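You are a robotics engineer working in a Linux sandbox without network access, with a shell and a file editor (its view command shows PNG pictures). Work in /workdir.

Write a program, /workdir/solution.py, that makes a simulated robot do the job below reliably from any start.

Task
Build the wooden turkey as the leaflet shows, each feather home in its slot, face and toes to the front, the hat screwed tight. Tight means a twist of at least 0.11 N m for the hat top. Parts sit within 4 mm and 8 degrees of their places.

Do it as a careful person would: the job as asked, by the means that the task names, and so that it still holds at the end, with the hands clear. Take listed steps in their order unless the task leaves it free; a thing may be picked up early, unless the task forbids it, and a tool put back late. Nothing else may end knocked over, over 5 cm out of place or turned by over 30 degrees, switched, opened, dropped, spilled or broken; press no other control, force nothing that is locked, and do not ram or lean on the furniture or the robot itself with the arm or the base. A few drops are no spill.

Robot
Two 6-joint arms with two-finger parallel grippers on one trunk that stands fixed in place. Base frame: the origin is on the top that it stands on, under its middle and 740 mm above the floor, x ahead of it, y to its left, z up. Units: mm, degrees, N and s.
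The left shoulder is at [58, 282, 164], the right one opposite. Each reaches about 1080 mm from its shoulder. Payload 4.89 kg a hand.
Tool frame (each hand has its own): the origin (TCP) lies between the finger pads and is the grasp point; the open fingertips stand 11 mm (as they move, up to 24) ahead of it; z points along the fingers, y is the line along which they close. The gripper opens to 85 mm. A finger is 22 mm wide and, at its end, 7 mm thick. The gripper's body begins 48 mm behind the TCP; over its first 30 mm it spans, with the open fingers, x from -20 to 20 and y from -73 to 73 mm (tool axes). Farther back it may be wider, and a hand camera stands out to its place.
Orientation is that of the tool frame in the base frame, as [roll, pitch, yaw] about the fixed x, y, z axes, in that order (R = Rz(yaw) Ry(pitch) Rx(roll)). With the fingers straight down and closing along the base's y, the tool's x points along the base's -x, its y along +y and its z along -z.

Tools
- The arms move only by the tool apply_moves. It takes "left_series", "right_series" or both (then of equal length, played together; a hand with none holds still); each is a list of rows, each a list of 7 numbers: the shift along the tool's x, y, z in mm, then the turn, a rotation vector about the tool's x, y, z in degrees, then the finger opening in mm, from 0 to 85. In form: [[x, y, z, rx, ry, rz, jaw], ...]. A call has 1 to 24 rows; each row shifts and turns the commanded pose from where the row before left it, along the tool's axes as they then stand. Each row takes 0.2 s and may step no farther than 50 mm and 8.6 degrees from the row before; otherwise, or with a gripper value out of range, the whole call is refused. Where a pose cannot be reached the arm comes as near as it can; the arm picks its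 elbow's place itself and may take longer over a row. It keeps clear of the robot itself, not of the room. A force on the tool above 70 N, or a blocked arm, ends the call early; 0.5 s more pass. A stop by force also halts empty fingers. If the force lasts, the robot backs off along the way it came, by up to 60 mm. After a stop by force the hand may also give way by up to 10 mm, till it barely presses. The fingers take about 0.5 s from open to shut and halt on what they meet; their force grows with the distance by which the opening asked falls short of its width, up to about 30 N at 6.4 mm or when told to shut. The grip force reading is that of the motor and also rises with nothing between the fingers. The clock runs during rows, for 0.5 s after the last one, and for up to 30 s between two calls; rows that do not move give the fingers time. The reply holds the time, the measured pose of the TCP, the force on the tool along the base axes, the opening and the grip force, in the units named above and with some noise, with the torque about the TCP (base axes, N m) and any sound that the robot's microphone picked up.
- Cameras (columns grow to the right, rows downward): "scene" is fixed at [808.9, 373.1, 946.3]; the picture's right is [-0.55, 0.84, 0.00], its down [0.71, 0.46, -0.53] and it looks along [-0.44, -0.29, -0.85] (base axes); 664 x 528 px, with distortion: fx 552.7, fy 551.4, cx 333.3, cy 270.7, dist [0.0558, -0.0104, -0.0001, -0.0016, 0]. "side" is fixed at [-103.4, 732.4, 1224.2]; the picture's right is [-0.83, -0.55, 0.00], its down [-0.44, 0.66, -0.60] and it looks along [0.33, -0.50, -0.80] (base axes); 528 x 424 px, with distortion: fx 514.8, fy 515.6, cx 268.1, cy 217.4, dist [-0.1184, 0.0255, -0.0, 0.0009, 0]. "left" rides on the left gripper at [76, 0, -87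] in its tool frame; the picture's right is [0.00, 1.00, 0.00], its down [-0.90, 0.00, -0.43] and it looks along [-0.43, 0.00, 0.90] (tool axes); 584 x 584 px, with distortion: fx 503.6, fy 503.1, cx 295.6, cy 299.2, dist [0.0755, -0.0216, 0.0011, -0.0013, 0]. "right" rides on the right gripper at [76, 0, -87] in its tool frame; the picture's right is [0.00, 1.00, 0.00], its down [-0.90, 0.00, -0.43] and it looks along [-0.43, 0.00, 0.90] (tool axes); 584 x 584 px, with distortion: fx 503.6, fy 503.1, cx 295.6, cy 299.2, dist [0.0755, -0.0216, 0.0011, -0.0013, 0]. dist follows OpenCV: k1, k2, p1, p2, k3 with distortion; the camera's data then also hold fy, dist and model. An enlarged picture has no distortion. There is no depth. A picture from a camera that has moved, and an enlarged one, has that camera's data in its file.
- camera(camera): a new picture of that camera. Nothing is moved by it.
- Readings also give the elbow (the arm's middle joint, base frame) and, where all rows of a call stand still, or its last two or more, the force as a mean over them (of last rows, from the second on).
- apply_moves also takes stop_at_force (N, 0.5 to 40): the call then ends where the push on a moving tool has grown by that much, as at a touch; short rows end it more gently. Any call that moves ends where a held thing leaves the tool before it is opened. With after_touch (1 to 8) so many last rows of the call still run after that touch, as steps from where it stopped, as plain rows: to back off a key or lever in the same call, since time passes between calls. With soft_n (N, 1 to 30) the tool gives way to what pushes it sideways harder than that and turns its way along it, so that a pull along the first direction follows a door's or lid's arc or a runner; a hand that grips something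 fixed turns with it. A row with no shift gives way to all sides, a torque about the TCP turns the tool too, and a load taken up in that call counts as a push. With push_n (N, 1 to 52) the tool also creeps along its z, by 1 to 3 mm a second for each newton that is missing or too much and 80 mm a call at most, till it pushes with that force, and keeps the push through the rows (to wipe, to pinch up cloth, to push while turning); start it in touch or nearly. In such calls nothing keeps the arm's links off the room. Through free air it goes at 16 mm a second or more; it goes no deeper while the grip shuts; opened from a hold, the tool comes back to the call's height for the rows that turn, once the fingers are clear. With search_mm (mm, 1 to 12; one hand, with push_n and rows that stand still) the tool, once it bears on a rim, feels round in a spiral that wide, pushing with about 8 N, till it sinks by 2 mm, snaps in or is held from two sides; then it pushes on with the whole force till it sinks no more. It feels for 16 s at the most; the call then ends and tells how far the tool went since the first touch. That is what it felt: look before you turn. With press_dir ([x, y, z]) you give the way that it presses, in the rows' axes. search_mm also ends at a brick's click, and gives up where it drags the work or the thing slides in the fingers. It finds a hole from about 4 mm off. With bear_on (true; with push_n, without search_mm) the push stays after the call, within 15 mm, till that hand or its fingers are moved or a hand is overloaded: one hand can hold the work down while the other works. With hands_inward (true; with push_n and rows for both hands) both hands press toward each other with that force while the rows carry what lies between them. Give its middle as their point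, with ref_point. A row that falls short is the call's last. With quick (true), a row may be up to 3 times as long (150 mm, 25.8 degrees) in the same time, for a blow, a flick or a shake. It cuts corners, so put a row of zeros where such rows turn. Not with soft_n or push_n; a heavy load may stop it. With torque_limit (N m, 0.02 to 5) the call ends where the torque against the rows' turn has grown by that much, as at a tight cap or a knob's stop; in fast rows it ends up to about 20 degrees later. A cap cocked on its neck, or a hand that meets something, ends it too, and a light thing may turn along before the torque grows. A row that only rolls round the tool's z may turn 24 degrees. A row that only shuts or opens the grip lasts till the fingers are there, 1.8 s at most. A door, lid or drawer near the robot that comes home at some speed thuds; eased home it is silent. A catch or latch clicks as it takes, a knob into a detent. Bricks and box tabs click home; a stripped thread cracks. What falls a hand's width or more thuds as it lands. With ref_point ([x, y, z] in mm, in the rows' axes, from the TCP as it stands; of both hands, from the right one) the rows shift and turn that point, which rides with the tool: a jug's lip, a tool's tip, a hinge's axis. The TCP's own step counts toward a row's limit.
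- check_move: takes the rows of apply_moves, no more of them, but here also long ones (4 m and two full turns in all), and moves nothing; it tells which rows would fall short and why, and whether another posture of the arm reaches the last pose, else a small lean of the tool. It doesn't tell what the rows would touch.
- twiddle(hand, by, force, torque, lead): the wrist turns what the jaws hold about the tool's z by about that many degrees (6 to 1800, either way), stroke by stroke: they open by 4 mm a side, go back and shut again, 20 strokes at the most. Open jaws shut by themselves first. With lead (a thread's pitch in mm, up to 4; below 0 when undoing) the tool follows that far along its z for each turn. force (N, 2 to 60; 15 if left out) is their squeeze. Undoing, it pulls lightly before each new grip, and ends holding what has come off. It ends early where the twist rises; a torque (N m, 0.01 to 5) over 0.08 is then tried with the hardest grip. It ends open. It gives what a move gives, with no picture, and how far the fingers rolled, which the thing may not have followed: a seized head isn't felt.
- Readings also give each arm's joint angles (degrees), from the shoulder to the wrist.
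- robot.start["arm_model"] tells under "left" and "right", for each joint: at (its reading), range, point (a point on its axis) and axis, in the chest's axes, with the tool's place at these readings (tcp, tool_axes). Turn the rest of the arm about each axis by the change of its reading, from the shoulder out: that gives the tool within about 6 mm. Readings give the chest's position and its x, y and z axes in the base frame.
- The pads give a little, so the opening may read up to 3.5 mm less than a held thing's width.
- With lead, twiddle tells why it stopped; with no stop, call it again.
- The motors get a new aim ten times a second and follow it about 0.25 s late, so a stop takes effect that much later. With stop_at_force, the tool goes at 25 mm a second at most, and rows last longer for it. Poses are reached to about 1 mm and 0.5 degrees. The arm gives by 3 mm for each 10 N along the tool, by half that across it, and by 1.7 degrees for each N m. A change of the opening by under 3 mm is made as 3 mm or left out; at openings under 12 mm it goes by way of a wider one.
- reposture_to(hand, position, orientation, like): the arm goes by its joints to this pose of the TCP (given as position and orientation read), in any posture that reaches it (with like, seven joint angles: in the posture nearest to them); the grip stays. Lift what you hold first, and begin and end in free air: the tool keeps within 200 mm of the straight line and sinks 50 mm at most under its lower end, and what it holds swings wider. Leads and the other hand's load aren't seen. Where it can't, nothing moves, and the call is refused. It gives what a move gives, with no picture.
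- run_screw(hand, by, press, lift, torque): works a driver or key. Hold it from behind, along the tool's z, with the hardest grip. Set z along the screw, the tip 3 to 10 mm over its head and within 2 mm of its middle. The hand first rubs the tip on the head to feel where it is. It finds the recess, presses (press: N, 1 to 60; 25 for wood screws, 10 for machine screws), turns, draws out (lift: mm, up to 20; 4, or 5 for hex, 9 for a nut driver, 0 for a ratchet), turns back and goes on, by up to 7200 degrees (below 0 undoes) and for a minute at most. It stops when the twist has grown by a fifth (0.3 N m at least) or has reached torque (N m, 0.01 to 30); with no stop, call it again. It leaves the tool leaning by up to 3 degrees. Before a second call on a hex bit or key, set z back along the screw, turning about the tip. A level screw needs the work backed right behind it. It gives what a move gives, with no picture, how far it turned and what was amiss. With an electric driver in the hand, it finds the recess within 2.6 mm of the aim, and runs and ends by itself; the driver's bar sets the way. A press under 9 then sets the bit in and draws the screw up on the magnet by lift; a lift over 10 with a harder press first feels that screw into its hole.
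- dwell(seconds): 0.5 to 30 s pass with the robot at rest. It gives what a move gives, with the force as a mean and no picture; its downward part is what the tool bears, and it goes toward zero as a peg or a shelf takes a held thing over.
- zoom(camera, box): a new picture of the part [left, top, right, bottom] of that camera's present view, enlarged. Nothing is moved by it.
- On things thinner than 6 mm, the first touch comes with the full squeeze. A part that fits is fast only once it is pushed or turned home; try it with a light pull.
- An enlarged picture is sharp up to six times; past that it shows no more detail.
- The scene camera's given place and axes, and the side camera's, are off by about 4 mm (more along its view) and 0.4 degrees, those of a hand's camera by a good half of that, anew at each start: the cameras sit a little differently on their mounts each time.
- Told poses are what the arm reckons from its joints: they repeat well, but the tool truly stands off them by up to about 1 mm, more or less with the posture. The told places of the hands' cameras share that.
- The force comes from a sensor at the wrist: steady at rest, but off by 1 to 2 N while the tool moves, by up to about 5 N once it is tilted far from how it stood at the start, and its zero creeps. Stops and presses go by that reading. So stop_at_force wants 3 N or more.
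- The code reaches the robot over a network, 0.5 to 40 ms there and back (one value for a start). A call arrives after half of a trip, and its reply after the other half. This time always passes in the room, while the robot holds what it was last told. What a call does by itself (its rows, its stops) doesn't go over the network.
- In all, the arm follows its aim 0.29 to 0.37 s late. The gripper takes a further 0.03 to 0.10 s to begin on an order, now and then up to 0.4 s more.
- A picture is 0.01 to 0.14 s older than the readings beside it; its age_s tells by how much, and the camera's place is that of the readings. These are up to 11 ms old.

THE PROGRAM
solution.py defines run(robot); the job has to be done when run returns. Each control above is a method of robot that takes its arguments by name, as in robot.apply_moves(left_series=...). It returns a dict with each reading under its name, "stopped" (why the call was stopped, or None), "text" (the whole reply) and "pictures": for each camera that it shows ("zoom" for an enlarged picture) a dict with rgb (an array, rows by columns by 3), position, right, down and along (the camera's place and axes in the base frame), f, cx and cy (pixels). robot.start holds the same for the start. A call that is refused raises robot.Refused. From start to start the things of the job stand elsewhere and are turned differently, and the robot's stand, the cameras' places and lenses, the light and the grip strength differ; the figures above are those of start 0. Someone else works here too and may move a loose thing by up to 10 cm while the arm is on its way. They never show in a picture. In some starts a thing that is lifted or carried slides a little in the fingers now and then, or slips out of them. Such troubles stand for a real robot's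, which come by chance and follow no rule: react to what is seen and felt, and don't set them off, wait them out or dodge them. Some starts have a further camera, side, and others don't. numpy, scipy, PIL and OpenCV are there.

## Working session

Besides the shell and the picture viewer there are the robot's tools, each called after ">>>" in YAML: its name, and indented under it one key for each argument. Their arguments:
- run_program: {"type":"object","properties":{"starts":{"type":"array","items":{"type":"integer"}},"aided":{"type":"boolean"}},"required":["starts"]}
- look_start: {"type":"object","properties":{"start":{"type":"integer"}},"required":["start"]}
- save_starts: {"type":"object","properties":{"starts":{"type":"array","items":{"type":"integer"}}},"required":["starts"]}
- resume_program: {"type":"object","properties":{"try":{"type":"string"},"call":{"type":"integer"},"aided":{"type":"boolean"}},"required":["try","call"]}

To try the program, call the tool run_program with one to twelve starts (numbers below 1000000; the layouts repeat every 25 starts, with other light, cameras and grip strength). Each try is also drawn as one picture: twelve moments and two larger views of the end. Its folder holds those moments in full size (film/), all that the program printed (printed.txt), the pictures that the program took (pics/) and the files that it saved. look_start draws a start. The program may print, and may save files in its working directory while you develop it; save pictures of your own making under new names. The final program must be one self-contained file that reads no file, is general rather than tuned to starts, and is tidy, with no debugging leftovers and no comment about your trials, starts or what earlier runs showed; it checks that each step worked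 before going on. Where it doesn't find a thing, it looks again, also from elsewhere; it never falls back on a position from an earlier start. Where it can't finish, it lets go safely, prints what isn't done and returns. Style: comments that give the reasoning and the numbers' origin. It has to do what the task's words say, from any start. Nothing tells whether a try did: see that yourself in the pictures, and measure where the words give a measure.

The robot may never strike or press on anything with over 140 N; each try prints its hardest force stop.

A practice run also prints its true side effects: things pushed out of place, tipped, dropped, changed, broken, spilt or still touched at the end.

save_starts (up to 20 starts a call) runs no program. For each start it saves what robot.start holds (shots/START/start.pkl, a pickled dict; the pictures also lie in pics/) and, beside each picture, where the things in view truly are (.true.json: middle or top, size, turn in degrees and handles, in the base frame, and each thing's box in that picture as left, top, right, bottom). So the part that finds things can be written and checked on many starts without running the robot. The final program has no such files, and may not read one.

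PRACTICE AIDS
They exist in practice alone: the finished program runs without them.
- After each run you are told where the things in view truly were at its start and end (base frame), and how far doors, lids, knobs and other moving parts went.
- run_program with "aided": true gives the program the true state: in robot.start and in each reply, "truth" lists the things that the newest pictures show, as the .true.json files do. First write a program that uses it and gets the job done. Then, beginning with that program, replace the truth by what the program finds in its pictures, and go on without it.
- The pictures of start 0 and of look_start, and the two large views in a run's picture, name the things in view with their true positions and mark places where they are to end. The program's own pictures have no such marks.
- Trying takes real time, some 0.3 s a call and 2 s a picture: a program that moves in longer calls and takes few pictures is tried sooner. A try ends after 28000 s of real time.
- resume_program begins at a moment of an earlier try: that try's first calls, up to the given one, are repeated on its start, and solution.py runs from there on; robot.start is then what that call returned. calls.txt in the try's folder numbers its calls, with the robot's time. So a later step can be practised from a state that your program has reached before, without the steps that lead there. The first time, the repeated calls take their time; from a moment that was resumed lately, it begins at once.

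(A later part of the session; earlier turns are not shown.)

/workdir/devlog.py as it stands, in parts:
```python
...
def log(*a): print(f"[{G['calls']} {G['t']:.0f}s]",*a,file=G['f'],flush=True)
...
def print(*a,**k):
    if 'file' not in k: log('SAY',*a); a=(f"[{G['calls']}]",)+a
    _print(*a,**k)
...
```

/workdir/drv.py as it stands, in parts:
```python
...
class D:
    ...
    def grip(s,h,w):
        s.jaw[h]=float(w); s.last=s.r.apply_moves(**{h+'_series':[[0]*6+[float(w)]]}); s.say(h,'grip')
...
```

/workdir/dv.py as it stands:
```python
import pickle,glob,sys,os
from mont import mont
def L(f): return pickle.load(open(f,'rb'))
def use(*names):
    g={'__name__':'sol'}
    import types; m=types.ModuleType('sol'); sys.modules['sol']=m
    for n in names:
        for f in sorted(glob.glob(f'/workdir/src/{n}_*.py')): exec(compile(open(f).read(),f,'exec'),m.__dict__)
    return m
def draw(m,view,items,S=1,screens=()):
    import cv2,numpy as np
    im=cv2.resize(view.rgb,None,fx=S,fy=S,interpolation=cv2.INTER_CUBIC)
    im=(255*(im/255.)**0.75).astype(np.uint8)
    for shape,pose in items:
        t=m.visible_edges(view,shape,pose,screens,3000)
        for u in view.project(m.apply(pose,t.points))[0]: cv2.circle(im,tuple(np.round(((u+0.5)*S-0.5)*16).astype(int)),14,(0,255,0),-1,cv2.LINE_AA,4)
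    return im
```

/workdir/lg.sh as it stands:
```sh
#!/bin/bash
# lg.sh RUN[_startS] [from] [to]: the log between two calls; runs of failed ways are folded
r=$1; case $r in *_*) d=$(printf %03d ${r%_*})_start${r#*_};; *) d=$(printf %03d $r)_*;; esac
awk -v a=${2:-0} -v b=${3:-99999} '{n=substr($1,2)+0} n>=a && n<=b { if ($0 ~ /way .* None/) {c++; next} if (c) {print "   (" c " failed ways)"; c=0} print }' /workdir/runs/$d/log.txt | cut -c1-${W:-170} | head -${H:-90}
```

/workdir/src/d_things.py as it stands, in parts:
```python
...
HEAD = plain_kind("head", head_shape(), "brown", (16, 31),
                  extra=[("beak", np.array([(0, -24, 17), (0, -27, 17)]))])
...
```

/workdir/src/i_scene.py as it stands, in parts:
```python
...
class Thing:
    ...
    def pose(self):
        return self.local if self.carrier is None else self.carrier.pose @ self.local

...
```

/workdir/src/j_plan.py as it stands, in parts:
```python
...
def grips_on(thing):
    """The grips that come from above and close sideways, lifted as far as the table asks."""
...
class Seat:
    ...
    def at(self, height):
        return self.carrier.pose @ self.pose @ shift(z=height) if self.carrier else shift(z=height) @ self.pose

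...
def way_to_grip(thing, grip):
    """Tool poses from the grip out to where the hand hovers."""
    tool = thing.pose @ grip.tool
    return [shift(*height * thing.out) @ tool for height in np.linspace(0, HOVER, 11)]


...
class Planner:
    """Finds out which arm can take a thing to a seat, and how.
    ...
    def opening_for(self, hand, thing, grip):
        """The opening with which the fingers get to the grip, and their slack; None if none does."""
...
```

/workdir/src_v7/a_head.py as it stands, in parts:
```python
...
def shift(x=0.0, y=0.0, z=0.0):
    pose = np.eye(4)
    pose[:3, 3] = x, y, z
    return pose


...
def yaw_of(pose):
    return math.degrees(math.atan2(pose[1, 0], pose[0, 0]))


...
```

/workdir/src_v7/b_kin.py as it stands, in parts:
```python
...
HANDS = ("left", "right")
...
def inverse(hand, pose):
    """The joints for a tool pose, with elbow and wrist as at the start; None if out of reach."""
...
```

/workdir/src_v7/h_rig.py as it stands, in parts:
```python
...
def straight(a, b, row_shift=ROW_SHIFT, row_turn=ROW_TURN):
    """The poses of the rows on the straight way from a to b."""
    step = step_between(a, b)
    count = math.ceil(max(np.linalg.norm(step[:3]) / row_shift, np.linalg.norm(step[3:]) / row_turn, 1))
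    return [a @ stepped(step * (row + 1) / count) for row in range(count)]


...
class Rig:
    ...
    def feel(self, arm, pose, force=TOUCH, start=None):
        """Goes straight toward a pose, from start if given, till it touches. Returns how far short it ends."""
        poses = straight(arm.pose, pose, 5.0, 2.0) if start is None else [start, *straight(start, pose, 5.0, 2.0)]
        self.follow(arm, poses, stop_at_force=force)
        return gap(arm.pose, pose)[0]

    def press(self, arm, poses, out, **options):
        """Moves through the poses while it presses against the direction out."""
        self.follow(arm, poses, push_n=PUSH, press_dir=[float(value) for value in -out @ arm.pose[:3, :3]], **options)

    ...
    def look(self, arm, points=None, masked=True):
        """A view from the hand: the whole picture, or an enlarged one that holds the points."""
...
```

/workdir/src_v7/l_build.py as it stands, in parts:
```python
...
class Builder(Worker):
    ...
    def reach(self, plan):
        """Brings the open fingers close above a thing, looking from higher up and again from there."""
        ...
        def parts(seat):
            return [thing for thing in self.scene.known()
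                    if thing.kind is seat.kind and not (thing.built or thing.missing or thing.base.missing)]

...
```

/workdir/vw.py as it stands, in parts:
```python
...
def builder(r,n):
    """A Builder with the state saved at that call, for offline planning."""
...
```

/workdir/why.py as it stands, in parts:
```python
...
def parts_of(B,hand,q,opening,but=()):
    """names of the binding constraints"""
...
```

>>> run_program:
  starts: [13,14,15,17]

```text
start 13: the program ran to its end; ended at 1404 s after 521 calls; force stops 0; side effects: turkey body on the floor; picture: runs/054_start13/film.png
truly, at the start (base frame, mm): turkey stand middle [217.0, 101.0, 81.0], turned -3.0 degrees; red feather middle [345.0, 255.0, 75.0], turned -86.0 degrees; orange feather middle [334.0, 423.0, 75.0], turned -86.0 degrees; yellow feather middle [403.0, 343.0, 75.0], turned -86.0 degrees; green feather middle [341.0, 311.0, 75.0], turned -86.0 degrees; yellow feather middle [407.0, 287.0, 75.0], turned -86.0 degrees; orange feather middle [338.0, 367.0, 75.0], turned -86.0 degrees; red feather middle [400.0, 399.0, 75.0], turned -86.0 degrees; purple feather middle [399.0, -151.0, 51.0], turned -74.0 degrees; cream feather middle [331.0, -145.0, 51.0], turned -74.0 degrees; blue feather middle [386.0, -105.0, 51.0], turned -74.0 degrees; blue feather middle [318.0, -99.0, 51.0], turned -74.0 degrees; cream feather middle [413.0, -197.0, 51.0], turned -74.0 degrees; purple feather middle [344.0, -192.0, 51.0], turned -74.0 degrees; orange feet middle [210.0, -76.0, 5.0], turned 44.0 degrees; turkey body middle [241.0, -342.0, 28.0], turned -16.0 degrees
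truly, at the end (base frame, mm): turkey stand middle [219.0, 103.0, 81.0], turned -3.0 degrees; red feather middle [127.0, 170.0, 87.0], turned 177.0 degrees; orange feather middle [291.0, 164.0, 113.0], turned 177.0 degrees; yellow feather middle [259.0, 166.0, 129.0], turned 177.0 degrees; green feather middle [222.0, 166.0, 136.0], turned 177.0 degrees; yellow feather middle [184.0, 169.0, 129.0], turned -3.0 degrees; orange feather middle [152.0, 170.0, 113.0], turned -3.0 degrees; red feather middle [316.0, 161.0, 87.0], turned 177.0 degrees; purple feather middle [154.0, 133.0, 84.0], turned 177.0 degrees; cream feather middle [177.0, 132.0, 102.0], turned -3.0 degrees; blue feather middle [205.0, 130.0, 111.0], turned -3.0 degrees; blue feather middle [235.0, 129.0, 111.0], turned -3.0 degrees; cream feather middle [263.0, 128.0, 102.0], turned -3.0 degrees; purple feather middle [286.0, 127.0, 84.0], turned -3.0 degrees; orange feet middle [216.0, 46.0, 25.0], turned -4.0 degrees; turkey wings middle [233.0, 263.0, 24.0], turned 54.0 degrees
[304] Trying again: the body has been moved.
[307] Trying again: the body has been moved.
[317] Trying again: DEV DROP of the body at row 7 (277,-58,275;-97 up-1.00).
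[330] Trying again: there is no way yet to mount the body.
[372] Trying again: there is no way yet to mount the body.
[418] Trying again: the body has been moved.
[462] Trying again: there is no way yet to mount the body.
[473] Trying again: the right arm finds no free way.
[518] Trying again: there is no way yet to mount the body.
[521] Not done: body, wings, collar, head, brim, hat.

start 14: the program ran to its end; ended at 1542 s after 659 calls; force stops 0; side effects: none; picture: runs/054_start14/film.png
truly, at the start (base frame, mm): turkey stand middle [285.0, 45.0, 81.0], turned -85.0 degrees; red feather middle [321.0, 262.0, 75.0], turned -108.0 degrees; orange feather middle [372.0, 422.0, 75.0], turned -108.0 degrees; yellow feather middle [407.0, 323.0, 75.0], turned -108.0 degrees; green feather middle [338.0, 315.0, 75.0], turned -108.0 degrees; yellow feather middle [390.0, 269.0, 75.0], turned -108.0 degrees; orange feather middle [355.0, 369.0, 75.0], turned -108.0 degrees; red feather middle [424.0, 376.0, 75.0], turned -108.0 degrees; purple feather middle [423.0, -226.0, 51.0], turned -82.0 degrees; cream feather middle [356.0, -211.0, 51.0], turned -82.0 degrees; blue feather middle [417.0, -179.0, 51.0], turned -82.0 degrees; blue feather middle [350.0, -163.0, 51.0], turned -82.0 degrees; cream feather middle [429.0, -274.0, 51.0], turned -82.0 degrees; purple feather middle [363.0, -259.0, 51.0], turned -82.0 degrees; orange feet middle [508.0, 62.0, 5.0], turned -69.0 degrees; turkey body middle [125.0, -111.0, 28.0], turned -174.0 degrees
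truly, at the end (base frame, mm): turkey stand middle [284.0, 44.0, 81.0], turned -85.0 degrees; red feather middle [354.0, -45.0, 87.0], turned 95.0 degrees; orange feather middle [352.0, -20.0, 113.0], turned 95.0 degrees; yellow feather middle [349.0, 12.0, 129.0], turned -85.0 degrees; green feather middle [346.0, 49.0, 136.0], turned -85.0 degrees; yellow feather middle [343.0, 86.0, 129.0], turned -85.0 degrees; orange feather middle [342.0, 118.0, 113.0], turned -85.0 degrees; red feather middle [339.0, 143.0, 87.0], turned -85.0 degrees; purple feather middle [306.0, 112.0, 84.0], turned -85.0 degrees; cream feather middle [307.0, 89.0, 102.0], turned 95.0 degrees; blue feather middle [312.0, 31.0, 111.0], turned -85.0 degrees; blue feather middle [309.0, 61.0, 111.0], turned -85.0 degrees; cream feather middle [314.0, 4.0, 102.0], turned -85.0 degrees; purple feather middle [316.0, -19.0, 84.0], turned -85.0 degrees; orange feet middle [228.0, 39.0, 25.0], turned -84.0 degrees; turkey body middle [241.0, 40.0, 58.0], turned -83.0 degrees
[212] Trying again: the short cream feather did not go in.
[316] Trying again: DEV DROP of the body at row 3 (219,12,232;-85 up-1.00).
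[401] Trying again: DEV DROP of the head at row 3 (247,-96,211;155 up-1.00).
[429] Trying again: the head did not go in.
[441] Trying again: the head did not go in.
[453] Trying again: the head did not go in.
[465] Trying again: the head did not go in.
[477] Trying again: the head did not go in.
[512] Trying again: the fingers missed the head.
[613] Trying again: there is no room to put in the hat as it is held.
[659] The turkey is built and its hat is tight.

start 15: the program ran to its end; ended at 1213 s after 517 calls; force stops 0; side effects: none; picture: runs/054_start15/film.png
truly, at the start (base frame, mm): turkey stand middle [240.0, 102.0, 81.0], turned -92.0 degrees; red feather middle [278.0, 351.0, 75.0], turned -114.0 degrees; orange feather middle [347.0, 504.0, 75.0], turned -114.0 degrees; yellow feather middle [371.0, 401.0, 75.0], turned -114.0 degrees; green feather middle [301.0, 402.0, 75.0], turned -114.0 degrees; yellow feather middle [348.0, 350.0, 75.0], turned -114.0 degrees; orange feather middle [324.0, 453.0, 75.0], turned -114.0 degrees; red feather middle [394.0, 452.0, 75.0], turned -114.0 degrees; purple feather middle [383.0, -178.0, 51.0], turned -89.0 degrees; cream feather middle [318.0, -156.0, 51.0], turned -89.0 degrees; blue feather middle [382.0, -130.0, 51.0], turned -89.0 degrees; blue feather middle [317.0, -108.0, 51.0], turned -89.0 degrees; cream feather middle [384.0, -226.0, 51.0], turned -89.0 degrees; purple feather middle [320.0, -204.0, 51.0], turned -89.0 degrees; orange feet middle [449.0, 50.0, 5.0], turned 162.0 degrees; turkey body middle [105.0, -203.0, 28.0], turned -62.0 degrees
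truly, at the end (base frame, mm): turkey stand middle [239.0, 95.0, 81.0], turned -101.0 degrees; red feather middle [283.0, -10.0, 87.0], turned 79.0 degrees; orange feather middle [288.0, 14.0, 113.0], turned 79.0 degrees; yellow feather middle [295.0, 45.0, 129.0], turned 79.0 degrees; green feather middle [301.0, 82.0, 136.0], turned -101.0 degrees; yellow feather middle [309.0, 119.0, 129.0], turned -101.0 degrees; orange feather middle [315.0, 150.0, 113.0], turned -101.0 degrees; red feather middle [320.0, 175.0, 87.0], turned -101.0 degrees; purple feather middle [279.0, 154.0, 84.0], turned -101.0 degrees; cream feather middle [274.0, 131.0, 102.0], turned -101.0 degrees; blue feather middle [263.0, 74.0, 111.0], turned -101.0 degrees; blue feather middle [269.0, 104.0, 111.0], turned -101.0 degrees; cream feather middle [258.0, 48.0, 102.0], turned -101.0 degrees; purple feather middle [253.0, 25.0, 84.0], turned -101.0 degrees; orange feet middle [184.0, 106.0, 25.0], turned -103.0 degrees; turkey body middle [197.0, 103.0, 58.0], turned 168.0 degrees
[325] Trying again: DEV DROP of the body at row 5 (201,15,243;154 up-1.00).
[435] Trying again: the head has been moved.
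[506] Trying again: there is no way yet to mount the head.
[509] Trying again: there is no way yet to mount the head.
[512] Trying again: there is no way yet to mount the head.
[515] Trying again: there is no way yet to mount the head.
[517] Not done: head, brim, hat.

start 17: the program ran to its end; ended at 1890 s after 673 calls; force stops 0; side effects: none; picture: runs/054_start17/film.png
truly, at the start (base frame, mm): turkey stand middle [270.0, -41.0, 81.0], turned -91.0 degrees; red feather middle [358.0, 144.0, 75.0], turned -109.0 degrees; orange feather middle [413.0, 303.0, 75.0], turned -109.0 degrees; yellow feather middle [446.0, 202.0, 75.0], turned -109.0 degrees; green feather middle [376.0, 197.0, 75.0], turned -109.0 degrees; yellow feather middle [428.0, 149.0, 75.0], turned -109.0 degrees; orange feather middle [395.0, 250.0, 75.0], turned -109.0 degrees; red feather middle [464.0, 255.0, 75.0], turned -109.0 degrees; purple feather middle [444.0, -276.0, 51.0], turned -74.0 degrees; cream feather middle [376.0, -270.0, 51.0], turned -74.0 degrees; blue feather middle [431.0, -229.0, 51.0], turned -74.0 degrees; blue feather middle [363.0, -224.0, 51.0], turned -74.0 degrees; cream feather middle [458.0, -322.0, 51.0], turned -74.0 degrees; purple feather middle [389.0, -316.0, 51.0], turned -74.0 degrees; orange feet middle [242.0, -479.0, 5.0], turned 174.0 degrees; turkey body middle [107.0, -241.0, 28.0], turned -148.0 degrees
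truly, at the end (base frame, mm): turkey stand middle [267.0, -40.0, 81.0], turned -93.0 degrees; red feather middle [334.0, 51.0, 87.0], turned -93.0 degrees; orange feather middle [333.0, 26.0, 113.0], turned 87.0 degrees; yellow feather middle [328.0, -81.0, 129.0], turned -93.0 degrees; green feather middle [329.0, -44.0, 136.0], turned -93.0 degrees; yellow feather middle [331.0, -6.0, 129.0], turned -93.0 degrees; orange feather middle [326.0, -113.0, 113.0], turned -93.0 degrees; red feather middle [324.0, -138.0, 87.0], turned 87.0 degrees; purple feather middle [297.0, 24.0, 84.0], turned -93.0 degrees; cream feather middle [296.0, 1.0, 102.0], turned -93.0 degrees; blue feather middle [293.0, -57.0, 111.0], turned -93.0 degrees; blue feather middle [294.0, -26.0, 111.0], turned -93.0 degrees; cream feather middle [291.0, -84.0, 102.0], turned -93.0 degrees; purple feather middle [290.0, -107.0, 84.0], turned -93.0 degrees; orange feet middle [210.0, -38.0, 25.0], turned -93.0 degrees; turkey body middle [224.0, -38.0, 58.0], turned -3.0 degrees
[81] Trying again: the long orange feather did not go in.
[327] Trying again: DEV DROP of the body at row 4 (209,-101,228;163 up-1.00).
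[438] Trying again: DEV DROP of the head at row 5 (456,-233,241;164 up-0.98).
[458] Trying again: the head has been moved.
[524] Trying again: the fingers missed the head.
[551] Trying again: the head did not go in.
[673] The turkey is built and its hat is tight.
```

```bash
cd /workdir; ./lg.sh 54_13 296 316; echo; H=70 ./lg.sh 54_15 425 510
```

```text
[296 425s]   jaw 63 -> 62.9 twist before 0.01
[298 427s]   follow stand True 0.68 n290 s0.48 [-0.6 -0.2 -0.1]
[299 427s]   in seat feet 0.71 n311 [ 0.3 -0.1  0.7  0.2  1.3 -0.7]
[299 427s] PICK body left (241,-344,0;77) for body grip cost 0.0 w 58 open 78 cpu 87
[302 437s]   follow body True 0.83 n145 s0.67 [ 2.2 -0.1 -3.2]
[304 439s]  search body 0.43 (330,-372,-0;105) views 1
[304 439s]   follow body True 0.70 n48 s0.44 [ -3.9 -92.9  29.7]
[304 439s] SAY Trying again: the body has been moved.
[305 441s] PICK body left (330,-371,0;104) for body grip cost 0.0 w 58 open 78 cpu 90
[307 447s]   follow body True 0.70 n145 s0.55 [ -0.    0.4 -24.4]
[307 447s] SAY Trying again: the body has been moved.
[308 448s] PICK body left (329,-372,0;79) for body grip cost 0.0 w 58 open 78 cpu 91
[310 451s]   follow body True 0.77 n145 s0.58 [ 0.1 -0.3 -7.7]
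[312 453s]   follow body True 0.77 n152 s0.59 [0.  0.3 0.3]
[313 456s]   feel short 1.1 F [ 0.1 -0.1 -0.4]
[314 457s]   jaw 0 -> 57.5 twist before -0.02
[316 462s]   ! apply_moves heard: thud

[426 756s]   feel short 42.0 F [-1.3  0.4 -1.1]
[427 766s]   ! apply_moves the right tool went since the first touch: [-0.4, -0.8, 0.1] | stopped in row 2 (right hand): it sank and bears again, or is held from two side
[427 766s]   sink collar to 4: 0.9
[428 767s]   jaw 38 -> 37.6 twist before 0.01
[430 769s]   follow stand True 0.72 n305 s0.51 [-0.2 -0.7 -0.1]
[431 769s]   in seat collar 0.75 n220 [-0.7 -0.2  0.8 -0.   0.3 -0.4]
[431 769s] PICK head left (193,-303,0;44) for head grip cost 0.0 w 42 open 62 cpu 225
[435 787s]  search head 0.37 (164,-387,-1;11) views 1
[435 787s]   follow head True 0.64 n172 s0.40 [-79.3 -40.8 -33.6]
[435 787s] SAY Trying again: the head has been moved.
[436 788s] PICK head left (164,-387,0;10) for None grip cost 1.1 w 0 open 0 cpu 263
[439 825s]   follow head True 0.58 n212 s0.43 [-1.   0.1  1.5]
[441 827s]   follow head True 0.61 n181 s0.46 [ 0.3 -0.   0. ]
[442 829s]   feel short 12.2 F [-0.8  0.3  1.1]
[444 834s] LOOK FOR head
[449 843s]  search head 0.47 (163,-389,-1;12) views 2
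[449 843s]   follow head True 0.64 n315 s0.49 [-45.1 -24.8   0.1]
[449 843s]   looked: missing False (163,-389,0;12)
[449 843s] PICK head left (163,-389,0;12) for None grip cost 1.1 w 0 open 0 cpu 307
[453 882s]   follow head True 0.57 n212 s0.42 [ 0.   0.9 -0.3]
[455 884s]   follow head True 0.60 n180 s0.46 [0.3 0.  0.2]
[456 886s]   feel short 12.3 F [-0.9  0.2  1.4]
[458 890s] LOOK FOR head
[463 900s]  search head 0.46 (162,-389,-1;12) views 2
[463 900s]   follow head True 0.63 n315 s0.48 [-44.8 -24.9  -0.1]
[463 900s]   looked: missing False (162,-389,0;12)
[463 900s] PICK head right (162,-389,0;12) for None grip cost 2.7 w 0 open 0 cpu 346
[468 936s]   feel short 18.2 F [-2.3 -0.6  2.3]
[470 940s] LOOK FOR head
[473 943s]  search head 0.49 (161,-389,-1;12) views 2
[473 943s]   follow head True 0.61 n317 s0.50 [-44.9 -23.2   0. ]
[473 943s]   looked: missing False (161,-389,0;12)
[473 943s] PICK head right (161,-389,0;12) for None grip cost 2.7 w 0 open 0 cpu 386
[475 975s]   follow head True 0.70 n54 s0.43 [ 0.7  0.1 -2.1]
[478 978s]   feel short 18.7 F [-0.4 -1.5  3.8]
[480 983s] LOOK FOR head
[483 985s]  search head 0.47 (160,-388,-0;18) views 2
[483 985s]   follow head True 0.63 n314 s0.48 [-51.4   9.4   8.6]
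[483 985s]   looked: missing False (160,-388,0;18)
[483 985s] PICK head left (160,-388,0;18) for None grip cost 2.7 w 0 open 0 cpu 426
[487 1024s]   follow head True 0.68 n77 s0.43 [ 1.2 -0.5  2.8]
[490 1028s]   feel short 17.8 F [0.1 0.  2.8]
[492 1032s] LOOK FOR head
[496 1040s]  search head 0.48 (160,-385,-0;19) views 2
[496 1040s]   follow head True 0.64 n332 s0.50 [-49.8   3.6  -1.6]
[496 1040s]   looked: missing False (160,-385,0;19)
[496 1040s] PICK head right (160,-385,0;19) for None grip cost 2.7 w 0 open 0 cpu 479
[501 1076s]   feel short 12.1 F [-1.3 -0.8  1.3]
[503 1081s] LOOK FOR head
[506 1084s]  search head 0.46 (153,-386,-0;19) views 2
[506 1084s]   follow head True 0.63 n304 s0.49 [-57.4   1.3  -0.2]
[506 1084s]   looked: missing False (153,-386,0;19)
[506 1084s] SAY Trying again: there is no way yet to mount the head.
[506 1084s] LOOK FOR head
[509 1116s]   follow head True 0.67 n274 s0.54 [0.  0.8 0.1]
[509 1116s]   looked: missing False (152,-385,0;19)
[509 1116s] SAY Trying again: there is no way yet to mount the head.
[509 1116s] LOOK FOR head
```

```bash
cd /workdir && H=50 ./lg.sh 54_14 401 442; echo ...;  H=60 ./lg.sh 54_14 486 550 | grep -v "follow stand"
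```

```text
[401 617s]   jaw 0 -> 0.0 twist before -0.02
[401 617s] SAY Trying again: DEV DROP of the head at row 3 (247,-96,211;155 up-1.00).
[402 618s]   jaw 85 -> 85.0 twist before -0.02
[402 618s] LOOK FOR head
[405 623s]  FALLEN head 0.34 (362,-77,19;-105 up0.00) views 2
[408 652s]  FALLEN head 0.36 (380,-83,36;50 up-1.00) views 4
[411 685s]  FALLEN head 0.34 (381,-80,3;-127) views 6
[411 685s]   looked: missing False (381,-80,0;-127)
[411 685s] PICK head right (381,-80,0;-127) for head grip cost 2.0 w 42 open 62 cpu 272
[413 718s]   follow head True 0.64 n105 s0.49 [ 0.8  0.5 -2.6]
[415 720s]   follow head True 0.72 n106 s0.55 [ 0.2 -0.4 -0.1]
[416 722s]   feel short 0.9 F [-0.5  0.   0.2]
[417 723s]   jaw 0 -> 41.3 twist before 0.02
[421 729s]   show other 0.44 n141 [-1.1 -0.   0.5 -0.   0.  -0. ] tip 1.2
[421 729s]   SHOWN [-14.6  -0.    3.3   0.   30.6   0. ]
[423 732s]   follow stand True 0.62 n277 s0.42 [-2.1  1.3 -0.4]
[424 732s]   sight thing 0.40 n358 [1.  0.2 0.  0.  0.  0. ] tip 1.1
[426 734s]  search stand 0.26 (289,47,-0;-86) views 1
[426 734s]   follow stand True 0.62 n273 s0.42 [-0.1  0.  -0.1]
[427 734s]   sight thing 0.40 n360 [ 0.  -0.2  0.   0.   0.   0.2] tip 0.2
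[429 741s]   feel short 63.4 F [-0.3  0.3  1.1]
[429 741s]   sink head to 0: 59.5
[429 741s] SAY Trying again: the head did not go in.
[433 746s]   show other 0.45 n140 [-0.9 -0.   0.7 -0.  -0.1  0. ] tip 1.2
[433 746s]   SHOWN [-9.  -0.  -0.7 -0.  19.2  0. ]
[435 750s]   follow stand True 0.68 n278 s0.45 [-0.1  0.5 -0. ]
[436 750s]   sight thing 0.29 n374 [0.5 0.6 0.  0.  0.  3.4] tip 0.7
[438 752s]   follow stand True 0.66 n279 s0.44 [ 0.1  0.1 -0. ]
[439 752s]   sight thing 0.31 n377 [-0.5 -0.3  0.   0.   0.  -1.9] tip 0.6
[441 754s]   feel short 62.9 F [-1.2 -0.9  1.9]
[441 754s]   sink head to 0: 58.9
[441 754s] SAY Trying again: the head did not go in.
...
[488 815s]   sight thing 0.24 n273 [-0.3  0.4  0.   0.  -0.  -1.6] tip 0.3
[490 818s]   feel short 5.6 F [-2.9  1.6  0.5]
[490 818s]   sink None to 0: 1.6
[491 818s]   jaw 47 -> 46.9 twist before -0.01
[492 820s] LOOK FOR head
[496 826s]  FALLEN head 0.40 (494,24,21;75 up-0.00) views 2
[499 852s]  FALLEN head 0.32 (493,23,24;76 up0.00) views 4
[502 885s]  FALLEN head 0.32 (494,23,26;74 up-0.00) views 6
[505 918s]  FALLEN head 0.30 (492,21,24;78 up-0.00) views 8
[505 918s]   looked: missing False (492,21,22;78 up-0.00)
[505 918s] PICK head left (492,21,22;78 up-0.00) for None grip cost 5.1 w 42 open 62 cpu 509
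[507 951s]  search head 0.40 (493,20,22;81 up-0.00) views 1
[507 951s]   follow head True 0.69 n64 s0.32 [-1.2 -1.4 -0. ]
[509 953s]  search head 0.45 (493,20,22;78 up-0.00) views 1
[509 953s]   follow head True 0.75 n69 s0.38 [0.7 0.8 0. ]
[510 956s]   feel short 0.8 F [-1.   0.2 -1.5]
[511 958s]   jaw 0 -> 0.0 twist before -0.03
[512 959s]   jaw 62 -> 62.3 twist before -0.08
[512 959s] SAY Trying again: the fingers missed the head.
[513 961s] LOOK FOR head
[516 963s]  FALLEN head 0.38 (481,7,18;75 up0.00) views 2
[519 990s]  FALLEN head 0.38 (480,6,26;77 up0.00) views 4
[522 1024s]  FALLEN head 0.30 (481,6,26;76 up0.00) views 6
[525 1058s]  FALLEN head 0.35 (481,6,26;77 up0.00) views 8
[525 1058s]   looked: missing False (481,6,22;77 up0.00)
[525 1058s] PICK head right (481,6,22;77 up0.00) for None grip cost 6.6 w 42 open 62 cpu 748
[528 1097s]  search head 0.45 (479,7,22;72 up0.00) views 1
[528 1097s]   follow head True 0.66 n160 s0.37 [-0.3 -0.3 -0. ]
[530 1099s]  search head 0.42 (479,7,22;75 up0.00) views 1
[530 1099s]   follow head True 0.65 n171 s0.41 [0.2 0.2 0. ]
[531 1102s]   feel short 0.4 F [-0.7  0.8  0.4]
[532 1103s]   jaw 0 -> 40.2 twist before 0.01
[537 1112s]   sight thing 0.48 n292 [ 0.5  0.5 -0.  -0.   0.   1.1] tip 0.7
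[540 1114s]   sight thing 0.45 n291 [ 0.3 -0.3  0.  -0.  -0.   3.4] tip 0.9
[542 1116s]   feel short 4.6 F [-0.4  0.1  3.4]
[542 1116s]   sink None to 0: 0.5
[543 1118s]   jaw 46 -> 45.8 twist before -0.02
[544 1119s] LOOK FOR head
[547 1122s]  FALLEN head 0.42 (221,-183,-3;-180) views 2
[550 1149s]  FALLEN head 0.36 (221,-184,4;-180) views 4
```

```bash
cd /workdir && python3 vw.py 54_15 435 441- 448 449- 462- 505 && cat > t15.py <<'EOF'
from why import *
B=builder('54_15',506); sc=B.scene; H=sc.parts[HEAD]; print(H.pose[:3,3],yaw_of(H.pose),H.out)
for t in sc.loose: print(t.kind.name,t.pose[:2,3].round(),round(yaw_of(t.pose)),end='; ')
print()
P=Planner(sc,B.arms)
for hand in HANDS:
  for g in grips_on(H):
    w=way_to_grip(H,g); q=[inverse(hand,p) for p in w[::5]]
    if any(a is None for a in q): continue
    r=[parts_of(B,hand,a,49) for a in q]; worst=min([min(x.values(),default=9) for x in r])
    if worst>-16: print(hand,f'{g.cost:.1f}',w[0][:3,2],w[0][:3,0],P.opening_for(hand,H,g),r)
EOF
python3 t15.py | cut -c1-260 | head -50
```

```text
[ 152.58 -385.98    0.  ] 19.12594045506902 [0.48 0.15 0.87]
stand [240.  95.] -101; long rack [342. 414.] -114; short rack [ 351. -167.] 92; colour card [483. 421.] 8; leaflet [ 457. -240.] 3; feet [197. 103.] -101; body [197. 103.] -101; wings [197. 103.] -101; head [ 153. -386.] 19; brim [177. 482.] 0; hat [373. -12.
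```

View /workdir/v/a.png

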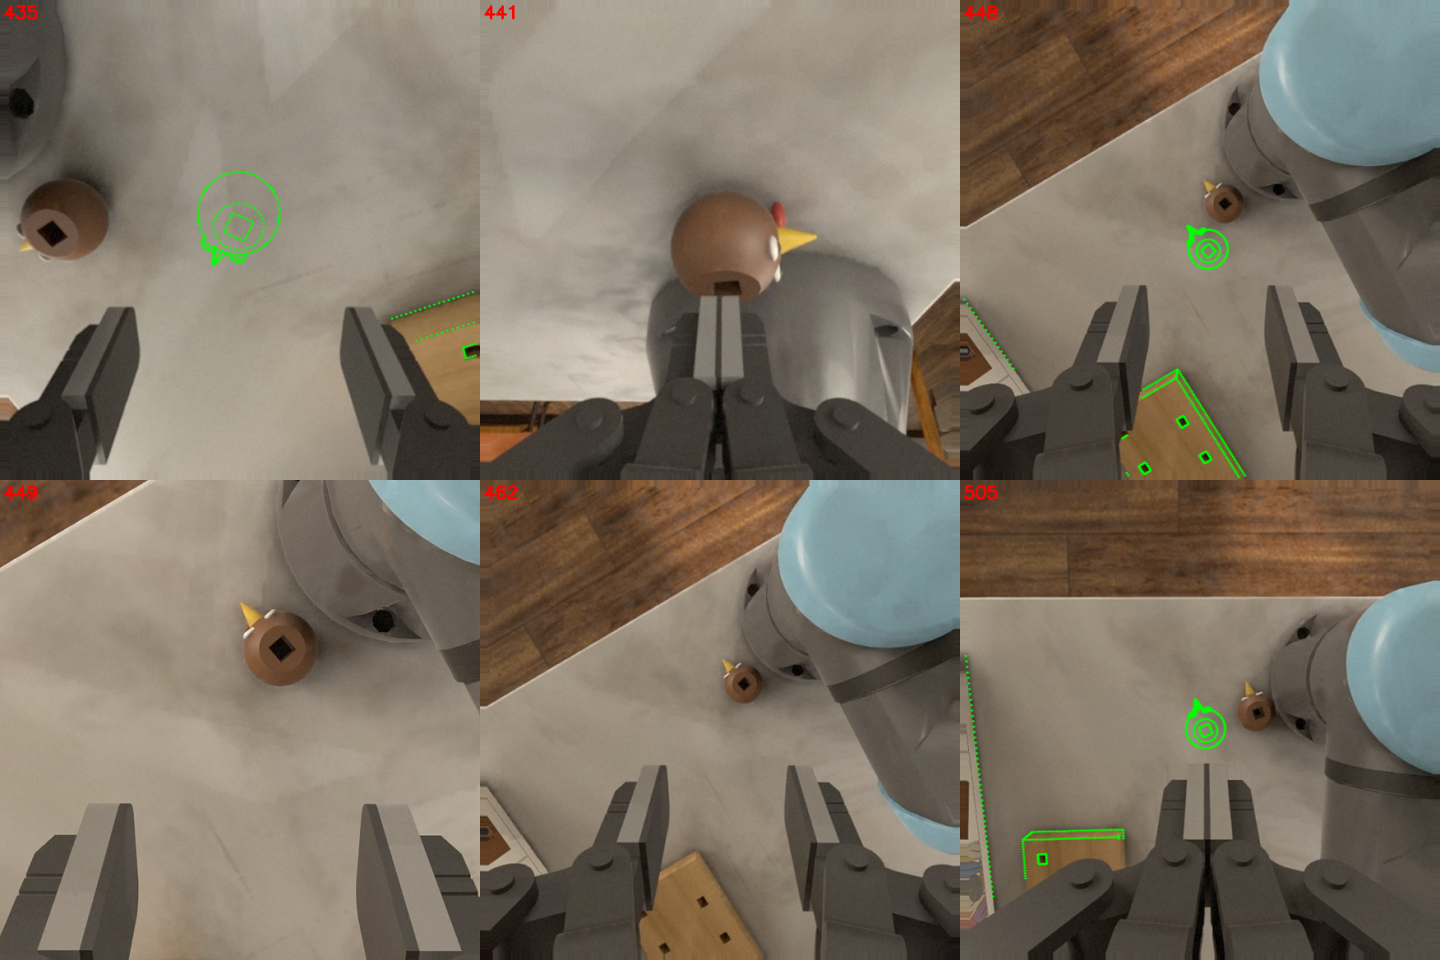

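```bash
cd /workdir && ls runs/054_start15/state04[2-5]*.pkl; grep -n "^BASE\b\|^BASE " src/*.py; grep -n "PEDESTALS\b" src/d_z_robot.py | head -3; sed -n '/^MAST/,/^SHOULDER_SWEEP/p' src/d_z_robot.py src/g_clear.py | head -30; cat > p1.py <<'EOF'

def drag(self, plan):
    arm, thing = plan.arm, plan.thing
    step = (plan.seat.at(0) - thing.pose)[:3, 3]
    self.reach(plan)
    thing.missing = True
    self.rig.feel(arm, shift(z=-8) @ thing.pose @ plan.grip.tool)
    log('touch',arm.pose[:3,3],arm.pose[:3,2],arm.force,step); self.rig.look(arm)
    self.rig.press(arm, [arm.pose]*6, Z); log('pressed',arm.pose[:3,3],arm.force); self.rig.look(arm)
    for k in range(3):
        self.rig.press(arm, [arm.pose]*4+straight(arm.pose, shift(*step/3) @ arm.pose, 3.0), Z); log('moved',arm.pose[:3,3],arm.force); self.rig.look(arm)
    thing.local = shift(*step) @ thing.pose
    globals()['PATIENCE']=0
Builder.drag=drag
EOF
./rs.sh 54_15 435 p1.py
```

```text
runs/054_start15/state0431.pkl
runs/054_start15/state0435.pkl
runs/054_start15/state0443.pkl
runs/054_start15/state0457.pkl
src/b_kin.py:9:BASE = np.array([60.0, 420.0, 164.0])
133:PEDESTALS = {hand: beads(BASE * (1, side, 0), BASE * (1, side, 0.75), [85, 85, 84, 72], 4)
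MAST = np.vstack([beads((0, 0, 10), (0, 0, 55), 52, 3), beads((-90, 0, 95), (48, 0, 95), 34, 9),
                  beads((-5, 0, 105), (-205, 0, 900), 19, 40), [(-150, 0, 880, 100)]])
PEDESTALS = {hand: beads(BASE * (1, side, 0), BASE * (1, side, 0.75), [85, 85, 84, 72], 4)
             for hand, side in zip(HANDS, (1, -1))}


# ---------------------------------------------------------------- keeping clear

FAR = 30.0  # distances are not reckoned beyond this
ON_THE_WAY = (16.0, 6.0)  # kept free between places, as the arm lags; the less only where it must be
AT_WORK = 1.5  # kept free on the slow, straight way to a grip or a seat
LEVERS = np.radians([750, 750, 550, 350, 350, 150])  # mm of the hand for a degree of each joint
# Beyond the table's far edge stand chairs, whose backs come as near as x = 750 and as high as z = 285.
CHAIRS = (Shape([block((740, 1200), (-900, 900), (-50, 290))], pitch=500.0), np.eye(4))
# An idle arm stands upright with its hand high, turned to wherever it is out of the way.
PARKED = [np.array([heading, lean, 50.0 - lean, 90.0, 90.0, 0.0])
          for lean in (-5.0, -25.0) for heading in (0, -25, 25, -50, 50, -75, 75, -100, 100)]
SHOULDER_SWEEP = np.vstack([arm_balls(hand, [[heading, 0, 90, 90, 90, 0] for heading in range(-100, 101, 5)])[0][:, 4]
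```

>>> resume_program:
  try: "054_start15"
  call: 435

```text
start 15: the program ran to its end; ended at 850 s after 23 calls; force stops 0; side effects: none; picture: runs/055_start15/film.png
truly, at the start (base frame, mm): turkey stand middle [240.0, 102.0, 81.0], turned -92.0 degrees; red feather middle [278.0, 351.0, 75.0], turned -114.0 degrees; orange feather middle [347.0, 504.0, 75.0], turned -114.0 degrees; yellow feather middle [371.0, 401.0, 75.0], turned -114.0 degrees; green feather middle [301.0, 402.0, 75.0], turned -114.0 degrees; yellow feather middle [348.0, 350.0, 75.0], turned -114.0 degrees; orange feather middle [324.0, 453.0, 75.0], turned -114.0 degrees; red feather middle [394.0, 452.0, 75.0], turned -114.0 degrees; purple feather middle [383.0, -178.0, 51.0], turned -89.0 degrees; cream feather middle [318.0, -156.0, 51.0], turned -89.0 degrees; blue feather middle [382.0, -130.0, 51.0], turned -89.0 degrees; blue feather middle [317.0, -108.0, 51.0], turned -89.0 degrees; cream feather middle [384.0, -226.0, 51.0], turned -89.0 degrees; purple feather middle [320.0, -204.0, 51.0], turned -89.0 degrees; orange feet middle [449.0, 50.0, 5.0], turned 162.0 degrees; turkey body middle [105.0, -203.0, 28.0], turned -62.0 degrees
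truly, at the end (base frame, mm): turkey stand middle [239.0, 95.0, 81.0], turned -101.0 degrees; red feather middle [283.0, -10.0, 87.0], turned 79.0 degrees; orange feather middle [288.0, 14.0, 113.0], turned 79.0 degrees; yellow feather middle [295.0, 45.0, 129.0], turned 79.0 degrees; green feather middle [301.0, 82.0, 136.0], turned -101.0 degrees; yellow feather middle [309.0, 119.0, 129.0], turned -101.0 degrees; orange feather middle [315.0, 150.0, 113.0], turned -101.0 degrees; red feather middle [320.0, 175.0, 87.0], turned -101.0 degrees; purple feather middle [279.0, 154.0, 84.0], turned -101.0 degrees; cream feather middle [274.0, 131.0, 102.0], turned -101.0 degrees; blue feather middle [263.0, 74.0, 111.0], turned -101.0 degrees; blue feather middle [269.0, 104.0, 111.0], turned -101.0 degrees; cream feather middle [258.0, 48.0, 102.0], turned -101.0 degrees; purple feather middle [253.0, 25.0, 84.0], turned -101.0 degrees; orange feet middle [184.0, 106.0, 25.0], turned -103.0 degrees; turkey body middle [197.0, 103.0, 58.0], turned 168.0 degrees
[456] Not done: head, brim, hat.
```

```bash
cd /workdir && ./lg.sh 55_15; ls runs/055_start15/view*; python3 vw.py 55_15 $(ls runs/055_start15/view* | tail -6 | sed 's/.*view0*//; s/.pkl/-/')
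```

```text
[436 788s] PICK head left (164,-387,0;10) for None grip cost 1.1 w 0 open 0 cpu 40
[440 826s]   follow head True 0.58 n212 s0.43 [-1.1  0.1  1.4]
[442 828s]   follow head True 0.61 n183 s0.46 [ 0.4 -0.   0. ]
[443 830s]   feel short 12.5 F [-0.8  0.3  0.9]
[443 830s] touch [ 179.3 -385.3   60.8] [-0.5 -0.  -0.9] [-0.8  0.3  0.9] [47.  17.1  0. ]
[445 831s] pressed [ 180.1 -385.7   60.5] [-0.3  1.7  8.9]
[447 834s] moved [ 195.9 -380.1   56.8] [0.4 0.7 2.5]
[449 837s] moved [ 210.9 -373.8   50.7] [-1.   0.3  0.2]
[451 840s] moved [ 226.6 -368.3   32.7] [-1.   0.7  0.1]
[456 850s] SAY Not done: head, brim, hat.
runs/055_start15/view0440.pkl
runs/055_start15/view0442.pkl
runs/055_start15/view0444.pkl
runs/055_start15/view0446.pkl
runs/055_start15/view0448.pkl
runs/055_start15/view0450.pkl
runs/055_start15/view0452.pkl
```

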